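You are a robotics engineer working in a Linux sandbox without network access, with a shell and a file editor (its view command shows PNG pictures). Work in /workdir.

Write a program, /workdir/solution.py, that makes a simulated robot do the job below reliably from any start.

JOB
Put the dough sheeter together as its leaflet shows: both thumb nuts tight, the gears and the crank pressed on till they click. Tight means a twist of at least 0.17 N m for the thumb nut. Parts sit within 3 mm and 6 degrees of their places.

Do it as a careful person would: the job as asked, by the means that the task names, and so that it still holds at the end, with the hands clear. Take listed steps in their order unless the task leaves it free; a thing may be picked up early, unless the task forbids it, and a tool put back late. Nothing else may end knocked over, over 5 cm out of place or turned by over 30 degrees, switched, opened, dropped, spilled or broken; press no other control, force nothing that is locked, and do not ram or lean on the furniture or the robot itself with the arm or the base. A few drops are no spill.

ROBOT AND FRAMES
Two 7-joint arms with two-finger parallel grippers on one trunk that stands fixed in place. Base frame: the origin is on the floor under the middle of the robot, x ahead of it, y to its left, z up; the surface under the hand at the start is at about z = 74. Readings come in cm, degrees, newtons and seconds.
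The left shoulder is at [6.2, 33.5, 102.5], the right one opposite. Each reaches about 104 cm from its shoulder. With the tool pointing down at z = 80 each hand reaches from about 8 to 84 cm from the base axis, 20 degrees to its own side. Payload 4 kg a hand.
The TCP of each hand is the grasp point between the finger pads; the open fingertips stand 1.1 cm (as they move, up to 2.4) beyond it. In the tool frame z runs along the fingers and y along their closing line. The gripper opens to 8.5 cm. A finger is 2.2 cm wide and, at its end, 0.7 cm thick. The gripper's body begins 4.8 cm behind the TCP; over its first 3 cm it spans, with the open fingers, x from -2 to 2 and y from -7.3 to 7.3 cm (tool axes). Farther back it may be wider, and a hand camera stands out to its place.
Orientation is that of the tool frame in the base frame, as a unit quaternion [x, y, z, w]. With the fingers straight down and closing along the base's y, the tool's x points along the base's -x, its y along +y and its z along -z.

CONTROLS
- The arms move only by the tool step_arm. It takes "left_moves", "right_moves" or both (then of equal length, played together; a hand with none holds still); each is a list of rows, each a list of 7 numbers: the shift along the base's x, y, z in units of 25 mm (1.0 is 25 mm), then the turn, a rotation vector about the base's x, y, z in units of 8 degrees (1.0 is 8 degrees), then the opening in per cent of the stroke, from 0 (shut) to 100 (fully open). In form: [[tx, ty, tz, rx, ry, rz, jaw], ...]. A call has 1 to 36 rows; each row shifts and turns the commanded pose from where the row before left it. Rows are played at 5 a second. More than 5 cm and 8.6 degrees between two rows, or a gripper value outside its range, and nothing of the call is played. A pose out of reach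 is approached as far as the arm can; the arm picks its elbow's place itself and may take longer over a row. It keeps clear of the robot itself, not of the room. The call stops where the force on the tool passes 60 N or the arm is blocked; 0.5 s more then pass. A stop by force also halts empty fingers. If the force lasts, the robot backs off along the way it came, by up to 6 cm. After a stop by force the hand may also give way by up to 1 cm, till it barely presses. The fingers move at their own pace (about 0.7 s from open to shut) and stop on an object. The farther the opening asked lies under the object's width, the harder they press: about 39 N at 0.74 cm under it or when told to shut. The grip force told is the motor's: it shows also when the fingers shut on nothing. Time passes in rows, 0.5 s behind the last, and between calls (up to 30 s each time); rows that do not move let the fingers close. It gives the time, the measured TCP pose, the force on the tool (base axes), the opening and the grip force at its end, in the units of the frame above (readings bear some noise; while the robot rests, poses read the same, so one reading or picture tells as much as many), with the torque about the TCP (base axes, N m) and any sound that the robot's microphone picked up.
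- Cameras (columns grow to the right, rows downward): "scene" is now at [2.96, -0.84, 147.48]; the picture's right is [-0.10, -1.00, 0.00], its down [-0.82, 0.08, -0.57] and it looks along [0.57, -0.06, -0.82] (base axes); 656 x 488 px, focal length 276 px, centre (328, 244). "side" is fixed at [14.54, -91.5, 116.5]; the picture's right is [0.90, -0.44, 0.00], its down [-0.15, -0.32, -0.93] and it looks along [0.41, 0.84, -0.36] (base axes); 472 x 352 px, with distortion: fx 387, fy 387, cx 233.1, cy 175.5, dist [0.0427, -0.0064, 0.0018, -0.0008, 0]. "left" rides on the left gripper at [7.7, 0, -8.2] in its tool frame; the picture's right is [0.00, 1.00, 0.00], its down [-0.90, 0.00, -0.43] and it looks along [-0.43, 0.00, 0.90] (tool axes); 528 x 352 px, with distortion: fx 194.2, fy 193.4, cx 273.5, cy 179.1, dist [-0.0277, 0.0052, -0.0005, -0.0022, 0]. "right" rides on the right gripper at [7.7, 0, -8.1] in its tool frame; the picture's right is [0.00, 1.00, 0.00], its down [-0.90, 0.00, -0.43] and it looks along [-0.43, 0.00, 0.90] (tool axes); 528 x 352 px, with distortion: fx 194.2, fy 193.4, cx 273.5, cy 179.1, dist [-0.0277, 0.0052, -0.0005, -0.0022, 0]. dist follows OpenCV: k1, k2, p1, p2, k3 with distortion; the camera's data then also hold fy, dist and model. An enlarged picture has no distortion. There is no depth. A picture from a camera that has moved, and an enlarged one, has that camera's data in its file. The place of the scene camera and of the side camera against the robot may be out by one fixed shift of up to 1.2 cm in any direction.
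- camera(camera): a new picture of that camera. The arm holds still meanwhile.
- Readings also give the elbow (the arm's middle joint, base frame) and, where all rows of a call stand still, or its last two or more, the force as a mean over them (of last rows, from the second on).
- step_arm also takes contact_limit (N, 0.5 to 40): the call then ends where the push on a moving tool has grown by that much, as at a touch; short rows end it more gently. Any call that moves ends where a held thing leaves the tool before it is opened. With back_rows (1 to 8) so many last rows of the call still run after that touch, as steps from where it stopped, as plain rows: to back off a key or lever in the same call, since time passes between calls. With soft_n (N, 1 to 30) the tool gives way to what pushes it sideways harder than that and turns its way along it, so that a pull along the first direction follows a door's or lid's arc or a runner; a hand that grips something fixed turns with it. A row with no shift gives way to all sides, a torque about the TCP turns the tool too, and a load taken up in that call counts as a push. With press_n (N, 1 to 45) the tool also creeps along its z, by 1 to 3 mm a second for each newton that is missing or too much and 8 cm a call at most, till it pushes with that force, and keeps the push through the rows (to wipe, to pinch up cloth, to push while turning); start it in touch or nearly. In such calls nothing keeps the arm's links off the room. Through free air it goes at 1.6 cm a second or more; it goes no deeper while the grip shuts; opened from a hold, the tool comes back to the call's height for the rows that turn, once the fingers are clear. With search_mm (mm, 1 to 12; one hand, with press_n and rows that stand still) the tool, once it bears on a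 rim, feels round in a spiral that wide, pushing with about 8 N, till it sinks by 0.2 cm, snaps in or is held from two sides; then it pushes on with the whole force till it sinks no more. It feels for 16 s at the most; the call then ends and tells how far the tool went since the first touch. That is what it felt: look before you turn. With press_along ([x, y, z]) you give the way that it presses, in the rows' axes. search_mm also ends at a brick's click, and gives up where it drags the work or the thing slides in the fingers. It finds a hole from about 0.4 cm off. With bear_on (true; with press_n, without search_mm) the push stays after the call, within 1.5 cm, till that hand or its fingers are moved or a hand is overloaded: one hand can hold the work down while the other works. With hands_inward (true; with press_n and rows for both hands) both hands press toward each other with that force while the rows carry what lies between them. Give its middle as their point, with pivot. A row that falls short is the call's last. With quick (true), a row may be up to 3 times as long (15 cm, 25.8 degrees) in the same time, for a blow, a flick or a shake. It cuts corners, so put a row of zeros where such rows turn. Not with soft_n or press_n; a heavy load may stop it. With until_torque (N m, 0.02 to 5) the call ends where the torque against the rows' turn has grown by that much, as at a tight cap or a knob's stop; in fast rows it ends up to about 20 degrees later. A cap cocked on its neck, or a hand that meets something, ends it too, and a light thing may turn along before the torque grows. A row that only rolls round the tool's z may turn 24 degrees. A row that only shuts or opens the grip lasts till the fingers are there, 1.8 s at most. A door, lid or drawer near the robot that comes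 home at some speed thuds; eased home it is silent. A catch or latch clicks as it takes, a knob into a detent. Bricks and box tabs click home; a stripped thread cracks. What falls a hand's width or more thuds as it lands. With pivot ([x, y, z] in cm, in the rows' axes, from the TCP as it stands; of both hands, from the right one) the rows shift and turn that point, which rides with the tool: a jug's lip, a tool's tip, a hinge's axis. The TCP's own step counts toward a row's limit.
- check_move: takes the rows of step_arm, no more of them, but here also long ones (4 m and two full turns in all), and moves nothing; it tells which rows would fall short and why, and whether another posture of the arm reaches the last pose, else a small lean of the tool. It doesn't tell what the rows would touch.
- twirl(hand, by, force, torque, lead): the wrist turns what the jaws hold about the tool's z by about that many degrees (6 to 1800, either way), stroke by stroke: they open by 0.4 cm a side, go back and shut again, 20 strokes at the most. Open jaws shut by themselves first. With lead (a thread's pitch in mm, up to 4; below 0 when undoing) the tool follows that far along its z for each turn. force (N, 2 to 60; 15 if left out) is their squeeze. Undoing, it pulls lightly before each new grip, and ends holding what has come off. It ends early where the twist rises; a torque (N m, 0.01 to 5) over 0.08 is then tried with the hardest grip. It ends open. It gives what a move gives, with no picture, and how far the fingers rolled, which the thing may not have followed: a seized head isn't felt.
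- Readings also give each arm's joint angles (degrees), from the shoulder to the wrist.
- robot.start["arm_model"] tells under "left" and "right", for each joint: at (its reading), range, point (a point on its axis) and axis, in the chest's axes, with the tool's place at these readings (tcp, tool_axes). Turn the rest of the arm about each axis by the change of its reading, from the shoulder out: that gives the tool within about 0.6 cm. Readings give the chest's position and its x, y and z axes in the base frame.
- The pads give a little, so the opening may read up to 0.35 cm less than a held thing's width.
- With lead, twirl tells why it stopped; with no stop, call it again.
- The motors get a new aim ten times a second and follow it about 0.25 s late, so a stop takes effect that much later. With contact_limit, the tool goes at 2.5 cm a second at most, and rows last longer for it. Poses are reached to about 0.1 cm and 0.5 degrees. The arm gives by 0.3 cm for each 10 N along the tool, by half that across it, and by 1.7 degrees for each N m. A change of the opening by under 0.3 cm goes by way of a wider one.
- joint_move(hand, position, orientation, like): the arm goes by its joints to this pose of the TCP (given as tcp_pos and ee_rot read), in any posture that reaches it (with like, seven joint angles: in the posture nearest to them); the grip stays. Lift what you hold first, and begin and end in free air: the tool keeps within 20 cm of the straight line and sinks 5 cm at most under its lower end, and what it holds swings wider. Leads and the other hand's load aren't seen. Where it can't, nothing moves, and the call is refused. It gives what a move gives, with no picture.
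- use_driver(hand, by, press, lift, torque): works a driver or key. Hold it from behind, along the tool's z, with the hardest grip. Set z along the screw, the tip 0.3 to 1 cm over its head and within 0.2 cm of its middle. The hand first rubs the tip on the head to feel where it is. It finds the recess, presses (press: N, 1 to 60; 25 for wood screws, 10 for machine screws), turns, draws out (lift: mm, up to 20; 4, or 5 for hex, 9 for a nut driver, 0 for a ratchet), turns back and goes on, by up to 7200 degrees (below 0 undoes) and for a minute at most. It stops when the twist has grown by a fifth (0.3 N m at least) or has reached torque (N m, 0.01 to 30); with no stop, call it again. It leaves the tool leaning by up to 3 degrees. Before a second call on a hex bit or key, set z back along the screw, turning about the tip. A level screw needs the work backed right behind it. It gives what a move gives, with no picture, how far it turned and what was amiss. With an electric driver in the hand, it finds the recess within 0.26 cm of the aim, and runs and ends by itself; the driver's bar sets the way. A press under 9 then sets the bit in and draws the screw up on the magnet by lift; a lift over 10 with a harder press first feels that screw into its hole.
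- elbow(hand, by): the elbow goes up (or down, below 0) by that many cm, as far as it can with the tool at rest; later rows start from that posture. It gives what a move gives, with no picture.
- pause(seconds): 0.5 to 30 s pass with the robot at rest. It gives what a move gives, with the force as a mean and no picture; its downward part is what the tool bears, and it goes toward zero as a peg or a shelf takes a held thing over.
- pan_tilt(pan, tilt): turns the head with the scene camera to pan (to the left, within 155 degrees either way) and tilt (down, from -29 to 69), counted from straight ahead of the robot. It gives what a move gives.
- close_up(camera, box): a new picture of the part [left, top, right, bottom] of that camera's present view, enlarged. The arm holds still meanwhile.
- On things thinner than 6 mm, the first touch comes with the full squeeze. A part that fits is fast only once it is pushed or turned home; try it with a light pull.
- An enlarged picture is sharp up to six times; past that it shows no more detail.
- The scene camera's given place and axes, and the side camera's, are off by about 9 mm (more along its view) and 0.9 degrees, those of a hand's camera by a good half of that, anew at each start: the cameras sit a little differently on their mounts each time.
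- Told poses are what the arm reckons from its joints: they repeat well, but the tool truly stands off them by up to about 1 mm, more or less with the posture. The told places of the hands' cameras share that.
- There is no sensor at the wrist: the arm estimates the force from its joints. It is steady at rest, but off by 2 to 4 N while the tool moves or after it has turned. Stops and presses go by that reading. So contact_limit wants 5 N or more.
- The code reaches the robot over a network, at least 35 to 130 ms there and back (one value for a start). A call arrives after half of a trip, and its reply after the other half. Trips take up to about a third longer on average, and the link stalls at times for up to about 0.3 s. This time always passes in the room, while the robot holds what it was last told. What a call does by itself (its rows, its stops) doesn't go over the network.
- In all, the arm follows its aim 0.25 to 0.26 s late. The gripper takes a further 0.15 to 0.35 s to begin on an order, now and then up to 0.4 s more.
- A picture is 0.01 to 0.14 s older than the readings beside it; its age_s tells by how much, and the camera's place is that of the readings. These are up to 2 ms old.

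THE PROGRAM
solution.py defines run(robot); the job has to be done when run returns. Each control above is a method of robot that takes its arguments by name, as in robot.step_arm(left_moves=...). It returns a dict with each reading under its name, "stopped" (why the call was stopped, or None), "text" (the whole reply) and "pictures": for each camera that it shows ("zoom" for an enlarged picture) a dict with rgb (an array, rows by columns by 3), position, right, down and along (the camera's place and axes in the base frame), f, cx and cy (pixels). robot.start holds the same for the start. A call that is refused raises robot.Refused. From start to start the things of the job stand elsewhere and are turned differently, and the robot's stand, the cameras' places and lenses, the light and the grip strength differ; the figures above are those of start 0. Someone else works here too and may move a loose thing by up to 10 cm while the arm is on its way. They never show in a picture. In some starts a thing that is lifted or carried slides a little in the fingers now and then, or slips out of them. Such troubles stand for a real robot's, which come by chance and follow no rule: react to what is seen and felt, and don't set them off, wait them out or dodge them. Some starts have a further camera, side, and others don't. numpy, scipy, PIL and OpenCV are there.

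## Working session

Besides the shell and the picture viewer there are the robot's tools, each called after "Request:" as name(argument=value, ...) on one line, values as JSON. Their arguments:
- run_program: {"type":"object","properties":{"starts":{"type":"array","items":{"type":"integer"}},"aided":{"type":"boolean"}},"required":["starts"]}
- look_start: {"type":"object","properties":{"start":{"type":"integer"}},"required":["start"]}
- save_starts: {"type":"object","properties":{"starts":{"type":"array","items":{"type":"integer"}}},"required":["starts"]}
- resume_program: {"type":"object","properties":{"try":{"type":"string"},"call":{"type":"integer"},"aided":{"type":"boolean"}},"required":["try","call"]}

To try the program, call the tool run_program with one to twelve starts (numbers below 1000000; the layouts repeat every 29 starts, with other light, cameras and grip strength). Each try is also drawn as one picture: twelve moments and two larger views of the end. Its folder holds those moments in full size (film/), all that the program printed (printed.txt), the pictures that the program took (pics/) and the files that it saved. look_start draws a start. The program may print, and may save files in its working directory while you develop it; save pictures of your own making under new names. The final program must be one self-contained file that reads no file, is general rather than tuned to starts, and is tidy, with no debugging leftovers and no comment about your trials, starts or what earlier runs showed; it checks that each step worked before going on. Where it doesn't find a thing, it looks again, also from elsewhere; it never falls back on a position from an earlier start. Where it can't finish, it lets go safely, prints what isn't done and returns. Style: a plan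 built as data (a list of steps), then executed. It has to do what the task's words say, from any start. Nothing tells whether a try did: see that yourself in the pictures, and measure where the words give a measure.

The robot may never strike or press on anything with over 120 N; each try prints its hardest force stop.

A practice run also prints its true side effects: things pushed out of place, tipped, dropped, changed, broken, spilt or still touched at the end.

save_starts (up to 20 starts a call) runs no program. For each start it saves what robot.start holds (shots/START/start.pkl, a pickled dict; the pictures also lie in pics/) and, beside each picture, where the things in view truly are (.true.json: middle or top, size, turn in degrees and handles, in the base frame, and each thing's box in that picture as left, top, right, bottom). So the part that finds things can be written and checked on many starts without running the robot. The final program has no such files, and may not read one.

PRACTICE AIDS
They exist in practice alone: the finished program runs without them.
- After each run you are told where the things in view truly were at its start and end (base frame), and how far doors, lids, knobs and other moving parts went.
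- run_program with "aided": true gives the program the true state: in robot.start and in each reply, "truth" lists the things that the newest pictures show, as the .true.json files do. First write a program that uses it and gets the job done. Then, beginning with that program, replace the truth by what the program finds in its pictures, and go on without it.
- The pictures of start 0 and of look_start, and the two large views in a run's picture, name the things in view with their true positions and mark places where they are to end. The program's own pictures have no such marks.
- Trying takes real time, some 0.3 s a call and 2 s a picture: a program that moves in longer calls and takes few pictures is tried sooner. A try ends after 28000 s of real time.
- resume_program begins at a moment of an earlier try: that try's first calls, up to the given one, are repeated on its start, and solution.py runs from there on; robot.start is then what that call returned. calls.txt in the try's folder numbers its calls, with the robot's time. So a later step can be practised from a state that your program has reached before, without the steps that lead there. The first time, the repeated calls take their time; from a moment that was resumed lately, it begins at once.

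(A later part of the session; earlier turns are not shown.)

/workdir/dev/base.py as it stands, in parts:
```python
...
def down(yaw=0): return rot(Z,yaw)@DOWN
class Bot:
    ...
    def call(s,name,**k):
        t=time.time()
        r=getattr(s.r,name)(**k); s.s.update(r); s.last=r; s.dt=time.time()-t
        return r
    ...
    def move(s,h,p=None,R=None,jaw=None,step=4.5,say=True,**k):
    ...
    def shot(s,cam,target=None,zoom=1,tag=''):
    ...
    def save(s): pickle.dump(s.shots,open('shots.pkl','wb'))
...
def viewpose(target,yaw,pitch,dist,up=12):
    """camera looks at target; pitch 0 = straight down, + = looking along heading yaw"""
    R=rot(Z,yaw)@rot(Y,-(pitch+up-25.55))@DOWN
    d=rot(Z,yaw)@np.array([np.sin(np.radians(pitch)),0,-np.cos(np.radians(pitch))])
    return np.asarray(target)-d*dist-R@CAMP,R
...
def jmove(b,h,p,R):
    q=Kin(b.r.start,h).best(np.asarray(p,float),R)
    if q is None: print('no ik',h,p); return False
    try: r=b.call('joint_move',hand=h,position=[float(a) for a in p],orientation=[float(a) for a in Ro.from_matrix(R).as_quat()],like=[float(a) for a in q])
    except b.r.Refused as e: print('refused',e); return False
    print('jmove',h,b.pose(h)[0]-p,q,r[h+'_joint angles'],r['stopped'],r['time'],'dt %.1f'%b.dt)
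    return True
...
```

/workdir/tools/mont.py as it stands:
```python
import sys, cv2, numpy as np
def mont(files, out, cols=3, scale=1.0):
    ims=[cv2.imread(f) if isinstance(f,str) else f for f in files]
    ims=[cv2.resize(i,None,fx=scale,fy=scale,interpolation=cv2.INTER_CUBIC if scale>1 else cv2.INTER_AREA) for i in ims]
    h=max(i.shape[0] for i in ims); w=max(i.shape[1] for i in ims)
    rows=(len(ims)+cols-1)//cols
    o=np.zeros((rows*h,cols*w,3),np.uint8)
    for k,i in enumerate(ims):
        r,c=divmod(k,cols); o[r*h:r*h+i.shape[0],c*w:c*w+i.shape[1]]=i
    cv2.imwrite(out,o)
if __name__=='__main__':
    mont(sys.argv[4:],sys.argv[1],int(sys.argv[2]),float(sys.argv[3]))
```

```bash
cd /workdir; grep -v '^shot' runs/005_start9/printed.txt | cut -c1-230
```

```text
jmove right [-0.03  0.06 -0.01] [-48.579   7.89    0.     97.269   0.003  74.849 -41.414] [-48.2, 8.0, 0.5, 97.1, -0.1, 75.2, -41.4] None 9.9 dt 5.5
jmove left [-0.016  0.06   0.017] [ 30.585  41.169   0.     46.832  -7.05  103.616 148.453] [29.6, 41.3, -2.2, 46.8, -5.9, 103.6, 147.7] None 12.1 dt 1.8
jmove left [-0.053 -0.01   0.007] [ 58.338   8.123   0.    102.312  21.132  59.674 112.482] [54.8, 8.4, -4.2, 102.0, 21.9, 60.2, 111.9] None 16.7 dt 1.6
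jmove left [-0.    -0.02   0.003] [56.064 25.706  0.    74.793 16.255 83.026 76.448] [57.6, 25.5, 2.4, 75.1, 15.3, 82.6, 77.1] None 20.7 dt 1.7
jmove left [ 0.02  -0.012  0.033] [43.36  30.002  0.    64.434  4.68  89.998 46.459] [43.0, 30.1, -0.4, 64.2, 4.6, 90.2, 46.5] None 24.4 dt 1.8
jmove left [ 0.019 -0.009  0.023] [39.045 33.058  0.    59.242  0.665 94.111  5.966] [38.8, 33.1, -0.6, 59.0, 1.0, 94.3, 6.0] None 28.5 dt 1.6
jmove left [ 0.012 -0.01   0.003] [ 34.414  31.33    0.     62.206  -3.647  91.783 -34.357] [34.4, 31.3, 0.0, 62.3, -3.7, 91.7, -34.2] None 32.7 dt 1.6
jmove left [-0.011  0.03   0.014] [ 61.468   7.179   0.    105.211  24.364  58.284 -72.725] [59.1, 7.1, -2.7, 105.3, 24.9, 58.2, -73.1] None 36.8 dt 1.5
jmove left [0.    0.02  0.053] [ 21.737  30.381   0.     67.179 -15.086  89.12  -65.617] [21.8, 30.5, 0.2, 67.0, -15.1, 89.4, -65.4] None 40.9 dt 1.5
jmove left [ 0.     0.006 -0.033] [  48.412   38.102    0.      52.501    9.068   99.484 -137.706] [49.2, 38.1, 1.7, 52.6, 8.1, 99.4, -137.0] None 46.7 dt 2.3
jmove left [-0.     0.043  0.011] [  20.198   13.609    0.      89.256  -16.232   72.008 -105.849] [20.9, 13.6, 1.1, 89.2, -16.6, 72.2, -105.7] None 50.4 dt 1.3
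jmove left [-0.008  0.003  0.004] [-16.342  29.189   0.     91.523 -40.65   85.677 -50.592] [-16.9, 29.3, -0.8, 91.4, -40.4, 85.7, -50.8] None 55.3 dt 1.6
jmove left [-0.039  0.063  0.026] [-15.631 -11.068   0.    133.646 -49.747  57.181 -76.246] [-14.8, -11.2, 1.0, 133.9, -49.9, 57.0, -76.0] None 59.3 dt 1.6
jmove left [-0.03  0.05  0.01] [-48.573   7.91    0.     97.232  -0.005  74.853 -41.428] [-44.9, 7.8, 4.3, 97.3, -0.6, 75.0, -40.7] None 64.0 dt 1.5
jmove right [-0.026  0.03  -0.003] [ 35.035  47.496   0.     34.579  -8.168 108.908 143.064] [34.0, 47.8, -4.0, 34.1, -5.3, 109.1, 141.5] None 74.0 dt 5.1
jmove right [-0.043  0.     0.017] [ 62.514  14.458   0.     94.227  21.408  62.747 109.033] [60.0, 14.4, -3.1, 94.4, 22.2, 62.7, 108.4] None 78.8 dt 1.7
jmove right [ 0.042 -0.023 -0.009] [ 94.506  26.29    0.    104.274  49.685  72.637  50.722] [93.1, 26.2, -1.7, 104.2, 50.0, 73.0, 50.5] None 83.9 dt 1.7
jmove right [ 0.05   0.    -0.007] [59.38  32.545  0.    63.461 15.934 88.265 74.543] [58.4, 32.7, -1.8, 63.3, 17.0, 88.5, 74.0] None 87.8 dt 1.4
jmove right [0.07  0.012 0.013] [47.492 36.344  0.    53.456  4.375 94.955 42.712] [46.9, 36.5, -1.2, 53.2, 4.9, 95.1, 42.5] None 91.6 dt 1.4
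jmove right [-0.011 -0.051  0.003] [43.335 39.299  0.    48.077  0.195 99.08   1.692] [43.6, 39.0, 0.9, 48.5, -0.5, 98.7, 1.9] None 95.8 dt 1.2
jmove right [-0.048 -0.03  -0.007] [ 39.093  36.733   0.     52.766  -4.075  95.505 -39.3  ] [39.4, 36.6, 0.8, 53.0, -4.5, 95.4, -38.9] None 100.0 dt 1.2
jmove right [ 0.026 -0.006  0.017] [ 22.87   36.454   0.     59.385 -19.814  92.434 -67.267] [23.4, 36.4, 1.0, 59.3, -20.1, 92.6, -67.2] None 103.5 dt 0.9
jmove right [0.    0.014 0.047] [  51.873   46.451    0.      36.635    8.729  107.461 -140.012] [52.5, 46.3, 2.1, 36.8, 7.2, 107.2, -139.4] None 109.3 dt 2.2
jmove right [ 0.    -0.003  0.031] [  27.257   16.625    0.      85.171  -15.422   71.164 -113.145] [26.6, 16.7, -1.0, 85.1, -15.0, 71.2, -113.5] None 113.6 dt 1.4
jmove right [-0.006 -0.02  -0.006] [-14.273  11.328   0.    119.559 -51.961  66.388 -55.248] [-12.6, 11.3, 2.2, 119.7, -52.4, 66.8, -54.9] None 118.6 dt 1.7
jmove right [-0.051 -0.012 -0.036] [ -6.227  36.243   0.     78.702 -40.547  89.999 -54.423] [-6.4, 36.2, -0.4, 78.8, -40.4, 89.9, -54.8] None 122.6 dt 1.1
no ik right [ 30.054 -13.821 101.866]
jmove right [0.04 0.01 0.  ] [-48.579   7.89    0.     97.269   0.003  74.849 -41.414] [-46.2, 7.9, 2.6, 97.2, -0.3, 74.9, -41.2] None 127.1 dt 1.4
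```

```bash
cd /workdir; cat > tools/ba.py <<'E'
import pickle, numpy as np, cv2, sys
from scipy.spatial.transform import Rotation as Ro
from scipy.optimize import least_squares
np.set_printoptions(precision=3,suppress=True,linewidth=200)
def axes(p): return Ro.from_matrix(np.c_[p['right'],p['down'],p['along']]).as_matrix()
def matches(S,maxd=1.5):
    sift=cv2.SIFT_create(contrastThreshold=0.015,enable_precise_upscale=True)
    F=[]
    for p in S:
        g=cv2.cvtColor(p['rgb'],cv2.COLOR_RGB2GRAY); k,d=sift.detectAndCompute(g,None)
        u=np.array([a.pt for a in k]).reshape(-1,2); F.append((u,d,np.array([a.size for a in k])))
    bf=cv2.BFMatcher(); M=[]
    for i in range(len(S)):
        for j in range(i):
            if S[i]['pose']==S[j]['pose'] or len(F[i][0])<5 or len(F[j][0])<5: continue
            m=[a for a,b in bf.knnMatch(F[i][1],F[j][1],k=2) if a.distance<0.65*b.distance and a.distance<220]
            if len(m)<8: continue
            a=np.array([x.queryIdx for x in m]); b=np.array([x.trainIdx for x in m])
            ra=rays(S[i],F[i][0][a])@axes(S[i]).T; rb=rays(S[j],F[j][0][b])@axes(S[j]).T
            n=np.cross(ra,rb); nn=np.linalg.norm(n,axis=1); t=S[j]['position']-S[i]['position']
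            d=n@t/nn; s=np.einsum('ij,ij->i',np.cross(t,rb),n)/nn**2; P=S[i]['position']+ra*s[:,None]
            ok=(abs(d)<maxd)&(s>8)&(P[:,2]>69)&(F[i][2][a]<12)
            for k in np.where(ok)[0]: M.append((i,j,*F[i][0][a[k]],*F[j][0][b[k]]))
    return np.array(M)
def rays(p,u): 
    r=np.c_[(u-[p['cx'],p['cy']])/p['f'],np.ones(len(u))]; return r/np.linalg.norm(r,axis=1)[:,None]
def load(f):
    S=[p for p in pickle.load(open(f,'rb')) if 'dist' not in p]
    keys=[]
    for p in S:
        k=(p['cam'],tuple(p['state'][p['cam']+'_tcp_pos']) if p['cam']!='scene' else 0)
        if k not in keys: keys.append(k)
        p['pose']=keys.index(k)
    return S,len(keys)
def solve(S,NP,M,sp=0.1,sr=0.05,usetcp=False,verbose=True,table=True):
    cams=['left','right','scene']; ci=np.array([cams.index(p['cam']) for p in S]); pi=np.array([p['pose'] for p in S])
    C=np.array([axes(p) for p in S]); O=np.array([p['position'] for p in S])
    if usetcp:
        a=np.radians(25.5); CR=np.c_[[0,1,0],[-np.cos(a),0,-np.sin(a)],[-np.sin(a),0,np.cos(a)]]
        for k,p in enumerate(S):
            if p['cam']!='scene': O[k]=np.array(p['state'][p['cam']+'_tcp_pos'])+C[k]@CR.T@[7.7,0,-8.1]
    K=np.array([[p['f'],p['cx'],p['cy']] for p in S]); I=M[:,0].astype(int); J=M[:,1].astype(int)
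    def unpack(x):
        m=x[:18].reshape(3,6); e=x[21:].reshape(-1,6)
        C2=Ro.from_rotvec(np.radians(e[pi,3:]*sr)).as_matrix()@C@Ro.from_rotvec(np.radians(m[ci,3:])).as_matrix()
        O2=O+np.einsum('nij,nj->ni',C,m[ci,:3])+e[pi,:3]*sp
        return C2,O2,K*[1+x[18]/100,1,1]+[0,x[19],x[20]]
    def geo(x):
        C2,O2,K2=unpack(x)
        def ray(I,u):
            r=np.c_[(u-K2[I,1:])/K2[I,:1],np.ones(len(u))]; r/=np.linalg.norm(r,axis=1)[:,None]
            return np.einsum('nij,nj->ni',C2[I],r)
        ra=ray(I,M[:,2:4]); rb=ray(J,M[:,4:6]); n=np.cross(ra,rb); nn=np.linalg.norm(n,axis=1); t=O2[J]-O2[I]
        d=(n*t).sum(1)/nn; sa=(np.cross(t,rb)*n).sum(1)/nn**2; sb=(np.cross(t,ra)*n).sum(1)/nn**2
        sig=np.hypot(sa/K2[I,0],sb/K2[J,0])
        z=(O2[I]+ra*sa[:,None]+O2[J]+rb*sb[:,None])[:,2]/2
        return d/sig,z,sig/nn
    on=np.zeros(len(M),bool)
    def res(x):
        r,z,sz=geo(x); r=np.r_[r,((z-74)/sz)[on]]/0.4
        return np.r_[np.sign(r)*np.sqrt(np.log1p(r*r)),x[:18]/0.6,x[18:21]/1,x[21:]]
    x=np.zeros(21+6*NP)
    x=least_squares(res,x,max_nfev=25).x
    r,z,sz=geo(x); g=(sz<0.3)&(abs(z-74)<0.6)&(abs(r)<1)
    if verbose: print('table z',np.median(z[g]),g.sum())
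    if table:
        on=g&(abs(z-np.median(z[g]))<0.25)
        x=least_squares(res,x,max_nfev=25).x; r,z,sz=geo(x)
    if verbose:
        print('n',len(r),'median px',np.median(abs(r)),'cost',(res(x)**2).sum()); print(x[:18].reshape(3,6),x[18:21])
    return x,unpack(x)
if __name__=='__main__':
    S,NP=load(sys.argv[1]); M=matches(S); print(len(M))
    if len(M)>12000: M=M[np.random.default_rng(0).choice(len(M),12000,replace=False)]
    if len(sys.argv)>3:
        solve(S,NP,M,0,0,False,table=False); solve(S,NP,M,0,0,True,table=False)
    x,(C,O,K)=solve(S,NP,M)
    print(x[21:].reshape(-1,6)*[.1,.1,.1,.05,.05,.05])
    for p,c,o,k in zip(S,C,O,K): p['C']=c;p['O']=o;p['K']=k
    pickle.dump(S,open(sys.argv[2],'wb'))
E
mkdir -p data; time python3 tools/ba.py runs/005_start9/shots.pkl data/frame9.pkl 1
```

```text
13155
table z 73.89485461169814 109
n 12000 median px 0.36641578788500695 cost 19262.532257683797
[[-0.412  0.079  0.083 -0.326 -0.159 -0.43 ]
 [-0.363 -0.332 -0.879  0.076 -0.235 -0.243]
 [-0.778  0.005  1.282 -0.05  -0.112  0.225]] [-0.552 -0.306 -0.66 ]
table z 74.03817651753636 132
n 12000 median px 0.32303420969562513 cost 15436.732426553126
[[-0.441  0.045  0.341 -0.294 -0.117 -0.43 ]
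 [-0.257 -0.32  -0.549  0.149 -0.407 -0.092]
 [-0.555 -0.004  1.788 -0.081 -0.256  0.208]] [-0.428 -0.319 -0.64 ]
table z 73.82599337285913 148
n 12000 median px 0.12873369434841075 cost 11004.841552349917
[[-0.431  0.046 -0.14  -0.459 -0.127 -0.475]
 [-0.34  -0.338 -0.928  0.028 -0.302 -0.111]
 [-0.391 -0.011  0.915 -0.051 -0.338  0.148]] [-0.029 -0.368 -0.464]
[[-0.071 -0.041  0.024 -0.055  0.02  -0.019]
 [-0.031 -0.062  0.006  0.007  0.041 -0.001]
 [-0.023 -0.062 -0.025 -0.01  -0.002  0.014]
 [-0.036 -0.082  0.004 -0.011  0.007  0.   ]
 [ 0.01  -0.06   0.029 -0.07   0.043  0.023]
 [-0.012 -0.089  0.01   0.02   0.02   0.008]
 [ 0.016 -0.062  0.029 -0.031 -0.019  0.02 ]
 [-0.018 -0.086  0.001 -0.019  0.026 -0.014]
 [-0.028 -0.003  0.025 -0.026  0.027 -0.019]
 [-0.036 -0.09  -0.003 -0.013  0.01   0.004]
 [-0.013 -0.093  0.019 -0.033  0.004 -0.015]
 [-0.048 -0.099  0.043  0.     0.005  0.01 ]
 [-0.015  0.06  -0.009  0.012  0.019  0.004]
 [ 0.014  0.06   0.029  0.048  0.001  0.041]
 [ 0.043  0.077 -0.022  0.048  0.024  0.006]
 [-0.008  0.084 -0.002  0.01  -0.02  -0.01 ]
 [ 0.007  0.073  0.014  0.032 -0.03  -0.005]
 [ 0.058  0.078  0.029  0.018  0.01   0.003]
 [ 0.055  0.102 -0.003 -0.03   0.015 -0.014]
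 [-0.01   0.041  0.04   0.022 -0.067 -0.051]
 [ 0.019  0.007  0.025  0.047  0.012  0.03 ]
 [-0.002  0.073  0.032  0.033 -0.035 -0.011]
 [ 0.062  0.093  0.008  0.003 -0.05  -0.015]
 [ 0.051  0.069  0.014  0.011 -0.007 -0.003]
 [ 0.014  0.01  -0.022  0.003  0.     0.   ]]
real	1m59.944s
user	2m40.747s
sys	0m1.822s
```

```bash
cd /workdir; python3 - <<'E'
import sys; sys.path.insert(0,'tools')
from ba import *
S=pickle.load(open('data/frame9.pkl','rb'))
for h in ('left','right'):
    L={p['pose']:p for p in S if p['cam']==h}.values()
    for nm in ('cam','tcp'):
        A=np.vstack([np.c_[axes(p),np.eye(3)] for p in L]); b=np.concatenate([p['O']-(p['position'] if nm=='cam' else p['state'][h+'_tcp_pos']) for p in L])
        x=np.linalg.lstsq(A,b,rcond=None)[0]; r=(A@x-b).reshape(-1,3)
        print(h,nm,x,r.std(0))
    A=np.vstack([np.c_[axes(p),np.eye(3)] for p in L]); b=np.concatenate([p['position']-p['state'][h+'_tcp_pos'] for p in L])
    x=np.linalg.lstsq(A,b,rcond=None)[0]; r=(A@x-b).reshape(-1,3); print('told cam - told tcp',x,r.std(0))
E
P=runs/005_start9/pics; python3 - <<'E'
import sys; sys.path.insert(0,'/workdir/tools')
from mont import *
import pickle
S=pickle.load(open('/workdir/data/frame9.pkl','rb'))
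ims=[]
for k,p in enumerate(S):
    i=p['rgb'][::-1,::-1,::-1].copy(); cv2.putText(i,f"{k} {p['tag']}",(5,20),0,0.6,(255,0,0),2); ims.append(i)
mont([ims[k] for k in (30,31,32,33,34,35,42,43,44,66,67,68)],'/workdir/view/a.png',3)
E
```

```text
left cam [-0.429 -0.009 -0.083 -0.029 -0.065  0.087] [0.016 0.016 0.014]
left tcp [ -0.429  -3.458 -10.726   0.042   0.011   0.041] [0.018 0.02  0.02 ]
told cam - told tcp [ -0.     -3.449 -10.644   0.07    0.076  -0.046] [0.014 0.012 0.009]
right cam [-0.343 -0.385 -0.897  0.022  0.067  0.064] [0.022 0.017 0.02 ]
right tcp [ -0.343  -3.816 -11.564   0.111   0.003   0.026] [0.029 0.012 0.017]
told cam - told tcp [ -0.     -3.431 -10.667   0.089  -0.064  -0.039] [0.012 0.012 0.019]
```

View /workdir/view/a.png

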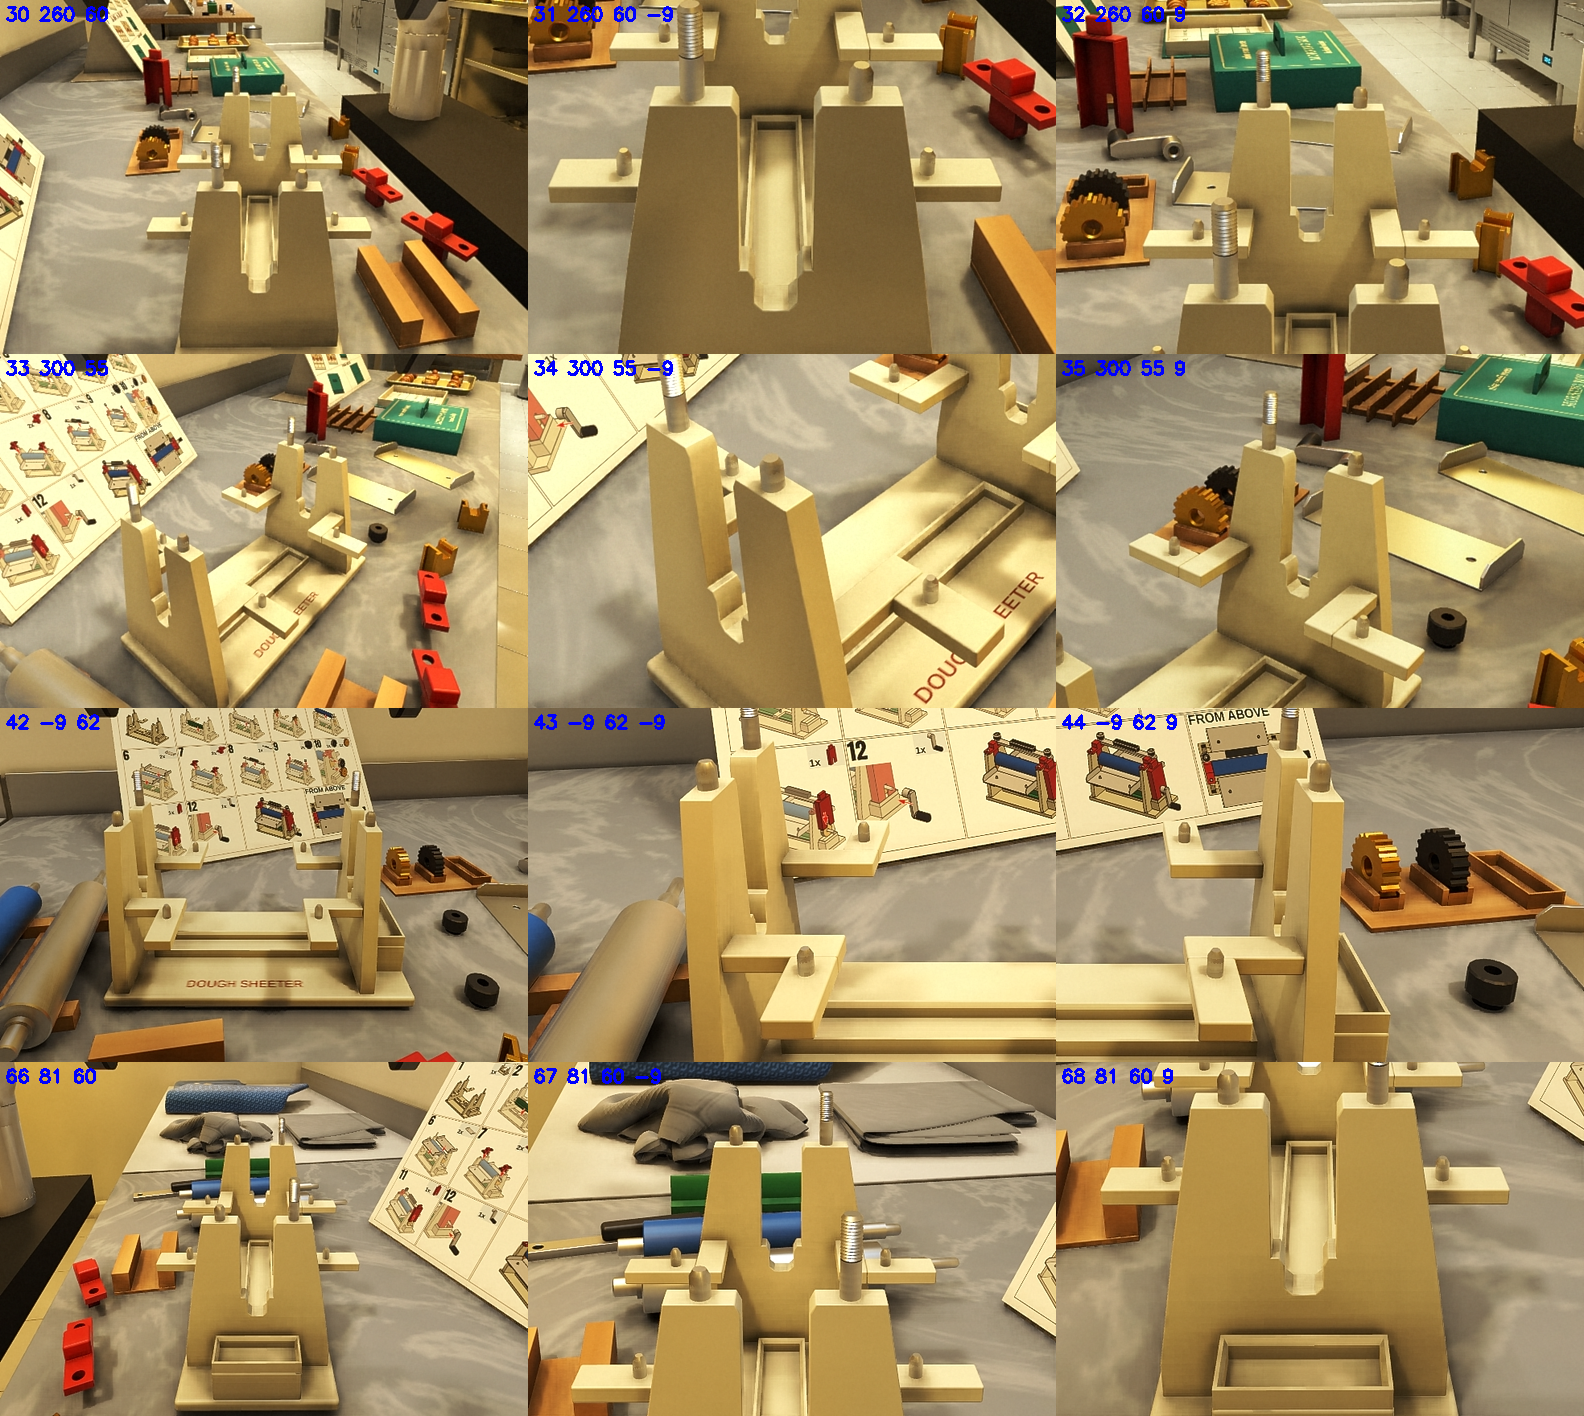

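```bash
cd /workdir; cat dev/base.py > solution.py; cat >> solution.py <<'E'
def run(robot):
    b=Bot(robot)
    jmove(b,'right',[30,-60,105],down(90))
    G={'left':[([44,33,76],[([47,41,76],4),([37.4,34.1,75],3.3),([37,24,76],6),([57,24,76],6),([45,30,76],2)],[(90,0,30),(0,45,33),(-45,50,34),(-90,55,36),(-135,45,33),(180,35,30),(90,30,30)]),
               ([29,0,76],[([28.2,-3.7,76],6),([26.4,6.3,76],6),([28.5,-11.6,76],6),([31,9,76],4),([31,0,76],2)],[(-90,50,34),(-135,40,34),(-100,20,25)])],
       'right':[([28,-10,76],[([28.2,-3.7,76],6),([25.6,-23.7,76],6),([28.5,-11.6,76],6),([36.1,-14.3,75],6),([31,-10,76],2)],[(-90,0,26),(-100,25,28),(90,55,34),(135,55,34),(180,45,34),(110,70,30)]),
                ([39,-33,75],[([42.4,-26.9,75],4),([34.9,-40.7,75],4),([39,-33,75],2)],[(180,0,30),(166,50,34),(90,50,34),(-110,50,34)]),
                ([56,-32,77],[([56.6,-22,76],5),([54,-35,75],6),([58.3,-45.8,80],4),([55,-32,76],2)],[(90,0,32),(0,55,34),(50,55,36),(90,55,38),(135,45,34),(180,30,32),(-128,50,34),(-90,50,34),(-40,55,34)])]}
    for h in G:
        for c,T,L in G[h]:
            for yaw,pitch,dist in L:
                p,R=viewpose(c,yaw,pitch,dist)
                if jmove(b,h,p+[0,0,8],R):
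                    b.move(h,p,R,say=False)
                    b.call('pause',seconds=0.5)
                    for t,z in T: b.shot(h,t,z,f'{yaw} {pitch} {t}')
                    b.move(h,p+[0,0,8],R,say=False)
        jmove(b,h,[30,60 if h=='left' else -60,105],down(-90 if h=='left' else 90))
    b.shot('scene',[40,0,75],2.5)
    b.save()
E
```

```text
(no output)
```

Request:
run_program(starts=[9])

```text
start 9: the program ran to its end; ended at 229 s after 208 calls; force stops 0; side effects: none; picture: runs/006_start9/film.png
truly, at the start (base frame, cm): sheeter frame middle [44.0, 2.8, 82.9], turned -99.0 degrees; roller scraper middle [47.1, 40.8, 75.8], turned -5.0 degrees; steel roller middle [47.5, 20.5, 76.5], turned -90.0 degrees; blue roller middle [46.3, 27.5, 76.5], turned -90.0 degrees; bearing block middle [28.5, -11.6, 75.8], turned -35.0 degrees; bearing cap middle [28.2, -3.7, 76.2], turned 15.0 degrees; feed shelf middle [42.4, -26.9, 75.0], turned -14.0 degrees; bearing block middle [25.6, -23.7, 75.8], turned 98.0 degrees; bearing cap middle [26.4, 6.3, 76.2], turned 25.0 degrees; feed shelf middle [34.9, -40.7, 75.0], turned 154.0 degrees; tie bar middle [37.4, 34.1, 75.1], turned -172.0 degrees; gear guard middle [58.3, -45.8, 80.2], turned -128.0 degrees; thumb nut middle [36.1, -14.3, 74.9], turned -25.0 degrees; thumb nut middle [45.2, -18.3, 74.9], turned -163.0 degrees; brass gear middle [56.6, -17.6, 76.5], turned -180.0 degrees; black gear middle [56.6, -22.4, 76.5], turned -180.0 degrees
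truly, at the end (base frame, cm): sheeter frame middle [44.0, 2.8, 82.9], turned -99.0 degrees; roller scraper middle [47.1, 40.8, 75.8], turned -5.0 degrees; steel roller middle [47.5, 20.5, 76.5], turned -90.0 degrees; blue roller middle [46.3, 27.5, 76.5], turned -90.0 degrees; bearing block middle [28.5, -11.6, 75.8], turned -35.0 degrees; bearing cap middle [28.2, -3.7, 76.2], turned 15.0 degrees; feed shelf middle [42.4, -26.9, 75.0], turned -14.0 degrees; bearing block middle [25.6, -23.7, 75.8], turned 98.0 degrees; bearing cap middle [26.4, 6.3, 76.2], turned 25.0 degrees; feed shelf middle [34.9, -40.7, 75.0], turned 154.0 degrees; tie bar middle [37.4, 34.1, 75.1], turned -172.0 degrees; gear guard middle [58.3, -45.8, 80.2], turned -128.0 degrees; thumb nut middle [36.1, -14.3, 74.9], turned -25.0 degrees; thumb nut middle [45.2, -18.3, 74.9], turned -163.0 degrees; brass gear middle [56.6, -17.6, 76.5], turned -180.0 degrees; black gear middle [56.6, -22.4, 76.5], turned -180.0 degrees
1153.2 (354, 528, 3) dt 0.4
shot 86 right 90 0 [58.3, -45.8, 80] 748.6 (354, 528, 3) dt 0.5
shot 87 right 90 0 [55, -32, 76] 380.1 (354, 528, 3) dt 0.6
jmove right [0.045 0.    0.05 ] [  3.88  -20.337   0.    139.36    7.639  19.763 169.905] [7.0, -20.3, 2.0, 139.1, 11.3, 20.3, 165.7] None 177.8 dt 7.2
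shot 88 right 0 55 [56.6, -22, 76] 951.8 (354, 528, 3) dt 0.6
shot 89 right 0 55 [54, -35, 75] 1151.6 (354, 528, 3) dt 0.5
shot 90 right 0 55 [58.3, -45.8, 80] 766.9 (354, 528, 3) dt 0.5
shot 91 right 0 55 [55, -32, 76] 378.9 (354, 528, 3) dt 0.5
jmove right [-0.032  0.006  0.043] [-49.102  14.709   0.    104.573 -42.831  74.03  -63.615] [-47.9, 14.6, 1.3, 104.5, -42.9, 74.3, -63.2] None 194.3 dt 6.5
shot 92 right 50 55 [56.6, -22, 76] 963.8 (354, 528, 3) dt 0.6
shot 93 right 50 55 [54, -35, 75] 1153.2 (354, 528, 3) dt 0.5
shot 94 right 50 55 [58.3, -45.8, 80] 762.9 (354, 528, 3) dt 0.6
shot 95 right 50 55 [55, -32, 76] 379.7 (354, 528, 3) dt 0.7
jmove right [ 0.05   0.001 -0.044] [-38.384  50.051   0.     40.945 -34.437 113.464 -58.678] [-38.7, 50.0, -0.8, 41.1, -34.1, 113.1, -58.9] None 201.4 dt 2.4
shot 96 right 90 55 [56.6, -22, 76] 967.7 (354, 528, 3) dt 0.5
shot 97 right 90 55 [54, -35, 75] 1154.9 (354, 528, 3) dt 0.5
shot 98 right 90 55 [58.3, -45.8, 80] 762.9 (354, 528, 3) dt 0.5
shot 99 right 90 55 [55, -32, 76] 379.9 (354, 528, 3) dt 0.5
no ik right [ 65.348 -41.348 106.106]
no ik right [ 62.307 -32.    107.077]
no ik right [ 65.241 -20.172 104.874]
jmove right [0.    0.04  0.056] [ 34.407  44.281   0.     50.874  30.533 105.204  58.381] [33.6, 44.2, -2.1, 50.9, 31.7, 105.4, 57.6] None 212.3 dt 4.1
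shot 100 right -90 50 [56.6, -22, 76] 947.3 (354, 528, 3) dt 0.6
shot 101 right -90 50 [54, -35, 75] 1160.9 (354, 528, 3) dt 0.5
shot 102 right -90 50 [58.3, -45.8, 80] 771.8 (354, 528, 3) dt 0.5
shot 103 right -90 50 [55, -32, 76] 380.1 (354, 528, 3) dt 0.6
jmove right [-0.009 -0.005 -0.03 ] [ 48.939   9.14    0.    114.293  46.93   64.972  67.071] [44.4, 9.2, -5.0, 114.1, 47.4, 65.5, 66.6] None 219.3 dt 2.6
shot 104 right -40 55 [56.6, -22, 76] 948.5 (354, 528, 3) dt 0.6
shot 105 right -40 55 [54, -35, 75] 1159.7 (354, 528, 3) dt 0.5
shot 106 right -40 55 [58.3, -45.8, 80] 772.6 (354, 528, 3) dt 0.5
shot 107 right -40 55 [55, -32, 76] 380.0 (354, 528, 3) dt 0.5
jmove right [-0.05 -0.06  0.06] [-48.579   7.89    0.     97.269   0.003  74.849 -41.414] [-44.7, 7.9, 4.5, 97.2, -0.6, 75.1, -40.8] None 229.1 dt 3.0
shot 108 scene  798.1 (488, 656, 3) dt 0.9
```

```bash
cd /workdir; (python3 tools/ba.py runs/006_start9/shots.pkl data/parts9.pkl > data/ba2.txt 2>&1 &) ; cat > tools/show.py <<'E'
import sys; sys.path.insert(0,'/workdir/tools')
from mont import *
import pickle
S=pickle.load(open(sys.argv[1],'rb'))
ims=[]
for k in eval(sys.argv[3]):
    p=S[k]; i=(p['rgb'][::-1,::-1,::-1] if p['cam']!='scene' else p['rgb'][:,:,::-1]).copy(); cv2.putText(i,f"{k} {p['tag']}",(5,20),0,0.6,(255,0,0),2); ims.append(i)
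mont(ims,'/workdir/view/'+sys.argv[2]+'.png',int(sys.argv[4]) if len(sys.argv)>4 else 3,float(sys.argv[5]) if len(sys.argv)>5 else 1)
E
grep '^shot' runs/006_start9/printed.txt | cut -d' ' -f2-8 | tr '\n' ';'; python3 tools/show.py runs/006_start9/shots.pkl a 0,1,2,3,5,6,7,10,15,16,18,25;  python3 tools/show.py runs/006_start9/shots.pkl b 35,36,37,38,50,51,52,53,60,61,62,63; python3 tools/show.py runs/006_start9/shots.pkl c 75,76,79,81,84,85,89,93,94,97,98,106
```

```text
0 left 90 0 [47, 41, 76];1 left 90 0 [37.4, 34.1, 75];2 left 90 0 [37, 24, 76];3 left 90 0 [57, 24, 76];4 left 90 0 [45, 30, 76];5 left 0 45 [47, 41, 76];6 left 0 45 [37.4, 34.1, 75];7 left 0 45 [37, 24, 76];8 left 0 45 [57, 24, 76];9 left 0 45 [45, 30, 76];10 left -45 50 [47, 41, 76];11 left -45 50 [37.4, 34.1, 75];12 left -45 50 [37, 24, 76];13 left -45 50 [57, 24, 76];14 left -45 50 [45, 30, 76];15 left -90 55 [47, 41, 76];16 left -90 55 [37.4, 34.1, 75];17 left -90 55 [37, 24, 76];18 left -90 55 [57, 24, 76];19 left -90 55 [45, 30, 76];20 left 180 35 [47, 41, 76];21 left 180 35 [37.4, 34.1, 75];22 left 180 35 [37, 24, 76];23 left 180 35 [57, 24, 76];24 left 180 35 [45, 30, 76];25 left 90 30 [47, 41, 76];26 left 90 30 [37.4, 34.1, 75];27 left 90 30 [37, 24, 76];28 left 90 30 [57, 24, 76];29 left 90 30 [45, 30, 76];30 left -90 50 [28.2, -3.7, 76];31 left -90 50 [26.4, 6.3, 76];32 left -90 50 [28.5, -11.6, 76];33 left -90 50 [31, 9, 76];34 left -90 50 [31, 0, 76];35 left -135 40 [28.2, -3.7, 76];36 left -135 40 [26.4, 6.3, 76];37 left -135 40 [28.5, -11.6, 76];38 left -135 40 [31, 9, 76];39 left -135 40 [31, 0, 76];40 left -100 20 [28.2, -3.7, 76];41 left -100 20 [26.4, 6.3, 76];42 left -100 20 [28.5, -11.6, 76];43 left -100 20 [31, 9, 76];44 left -100 20 [31, 0, 76];45 right -90 0 [28.2, -3.7, 76];46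 right -90 0 [25.6, -23.7, 76];47 right -90 0 [28.5, -11.6, 76];48 right -90 0 [36.1, -14.3, 75];49 right -90 0 [31, -10, 76];50 right -100 25 [28.2, -3.7, 76];51 right -100 25 [25.6, -23.7, 76];52 right -100 25 [28.5, -11.6, 76];53 right -100 25 [36.1, -14.3, 75];54 right -100 25 [31, -10, 76];55 right 90 55 [28.2, -3.7, 76];56 right 90 55 [25.6, -23.7, 76];57 right 90 55 [28.5, -11.6, 76];58 right 90 55 [36.1, -14.3, 75];59 right 90 55 [31, -10, 76];60 right 135 55 [28.2, -3.7, 76];61 right 135 55 [25.6, -23.7, 76];62 right 135 55 [28.5, -11.6, 76];63 right 135 55 [36.1, -14.3, 75];64 right 135 55 [31, -10, 76];65 right 180 45 [28.2, -3.7, 76];66 right 180 45 [25.6, -23.7, 76];67 right 180 45 [28.5, -11.6, 76];68 right 180 45 [36.1, -14.3, 75];69 right 180 45 [31, -10, 76];70 right 110 70 [28.2, -3.7, 76];71 right 110 70 [25.6, -23.7, 76];72 right 110 70 [28.5, -11.6, 76];73 right 110 70 [36.1, -14.3, 75];74 right 110 70 [31, -10, 76];75 right 180 0 [42.4, -26.9, 75];76 right 180 0 [34.9, -40.7, 75];77 right 180 0 [39, -33, 75];78 right 90 50 [42.4, -26.9, 75];79 right 90 50 [34.9, -40.7, 75];80 right 90 50 [39, -33, 75];81 right -110 50 [42.4, -26.9, 75];82 right -110 50 [34.9, -40.7, 75];83 right -110 50 [39, -33, 75];84 right 90 0 [56.6, -22, 76];85 right 90 0 [54, -35, 75];86 right 90 0 [58.3, -45.8, 80];87 right 90 0 [55, -32, 76];88 right 0 55 [56.6, -22, 76];89 right 0 55 [54, -35, 75];90 right 0 55 [58.3, -45.8, 80];91 right 0 55 [55, -32, 76];92 right 50 55 [56.6, -22, 76];93 right 50 55 [54, -35, 75];94 right 50 55 [58.3, -45.8, 80];95 right 50 55 [55, -32, 76];96 right 90 55 [56.6, -22, 76];97 right 90 55 [54, -35, 75];98 right 90 55 [58.3, -45.8, 80];99 right 90 55 [55, -32, 76];100 right -90 50 [56.6, -22, 76];101 right -90 50 [54, -35, 75];102 right -90 50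 [58.3, -45.8, 80];103 right -90 50 [55, -32, 76];104 right -40 55 [56.6, -22, 76];105 right -40 55 [54, -35, 75];106 right -40 55 [58.3, -45.8, 80];107 right -40 55 [55, -32, 76];108 scene  798.1 (488, 656, 3);
```

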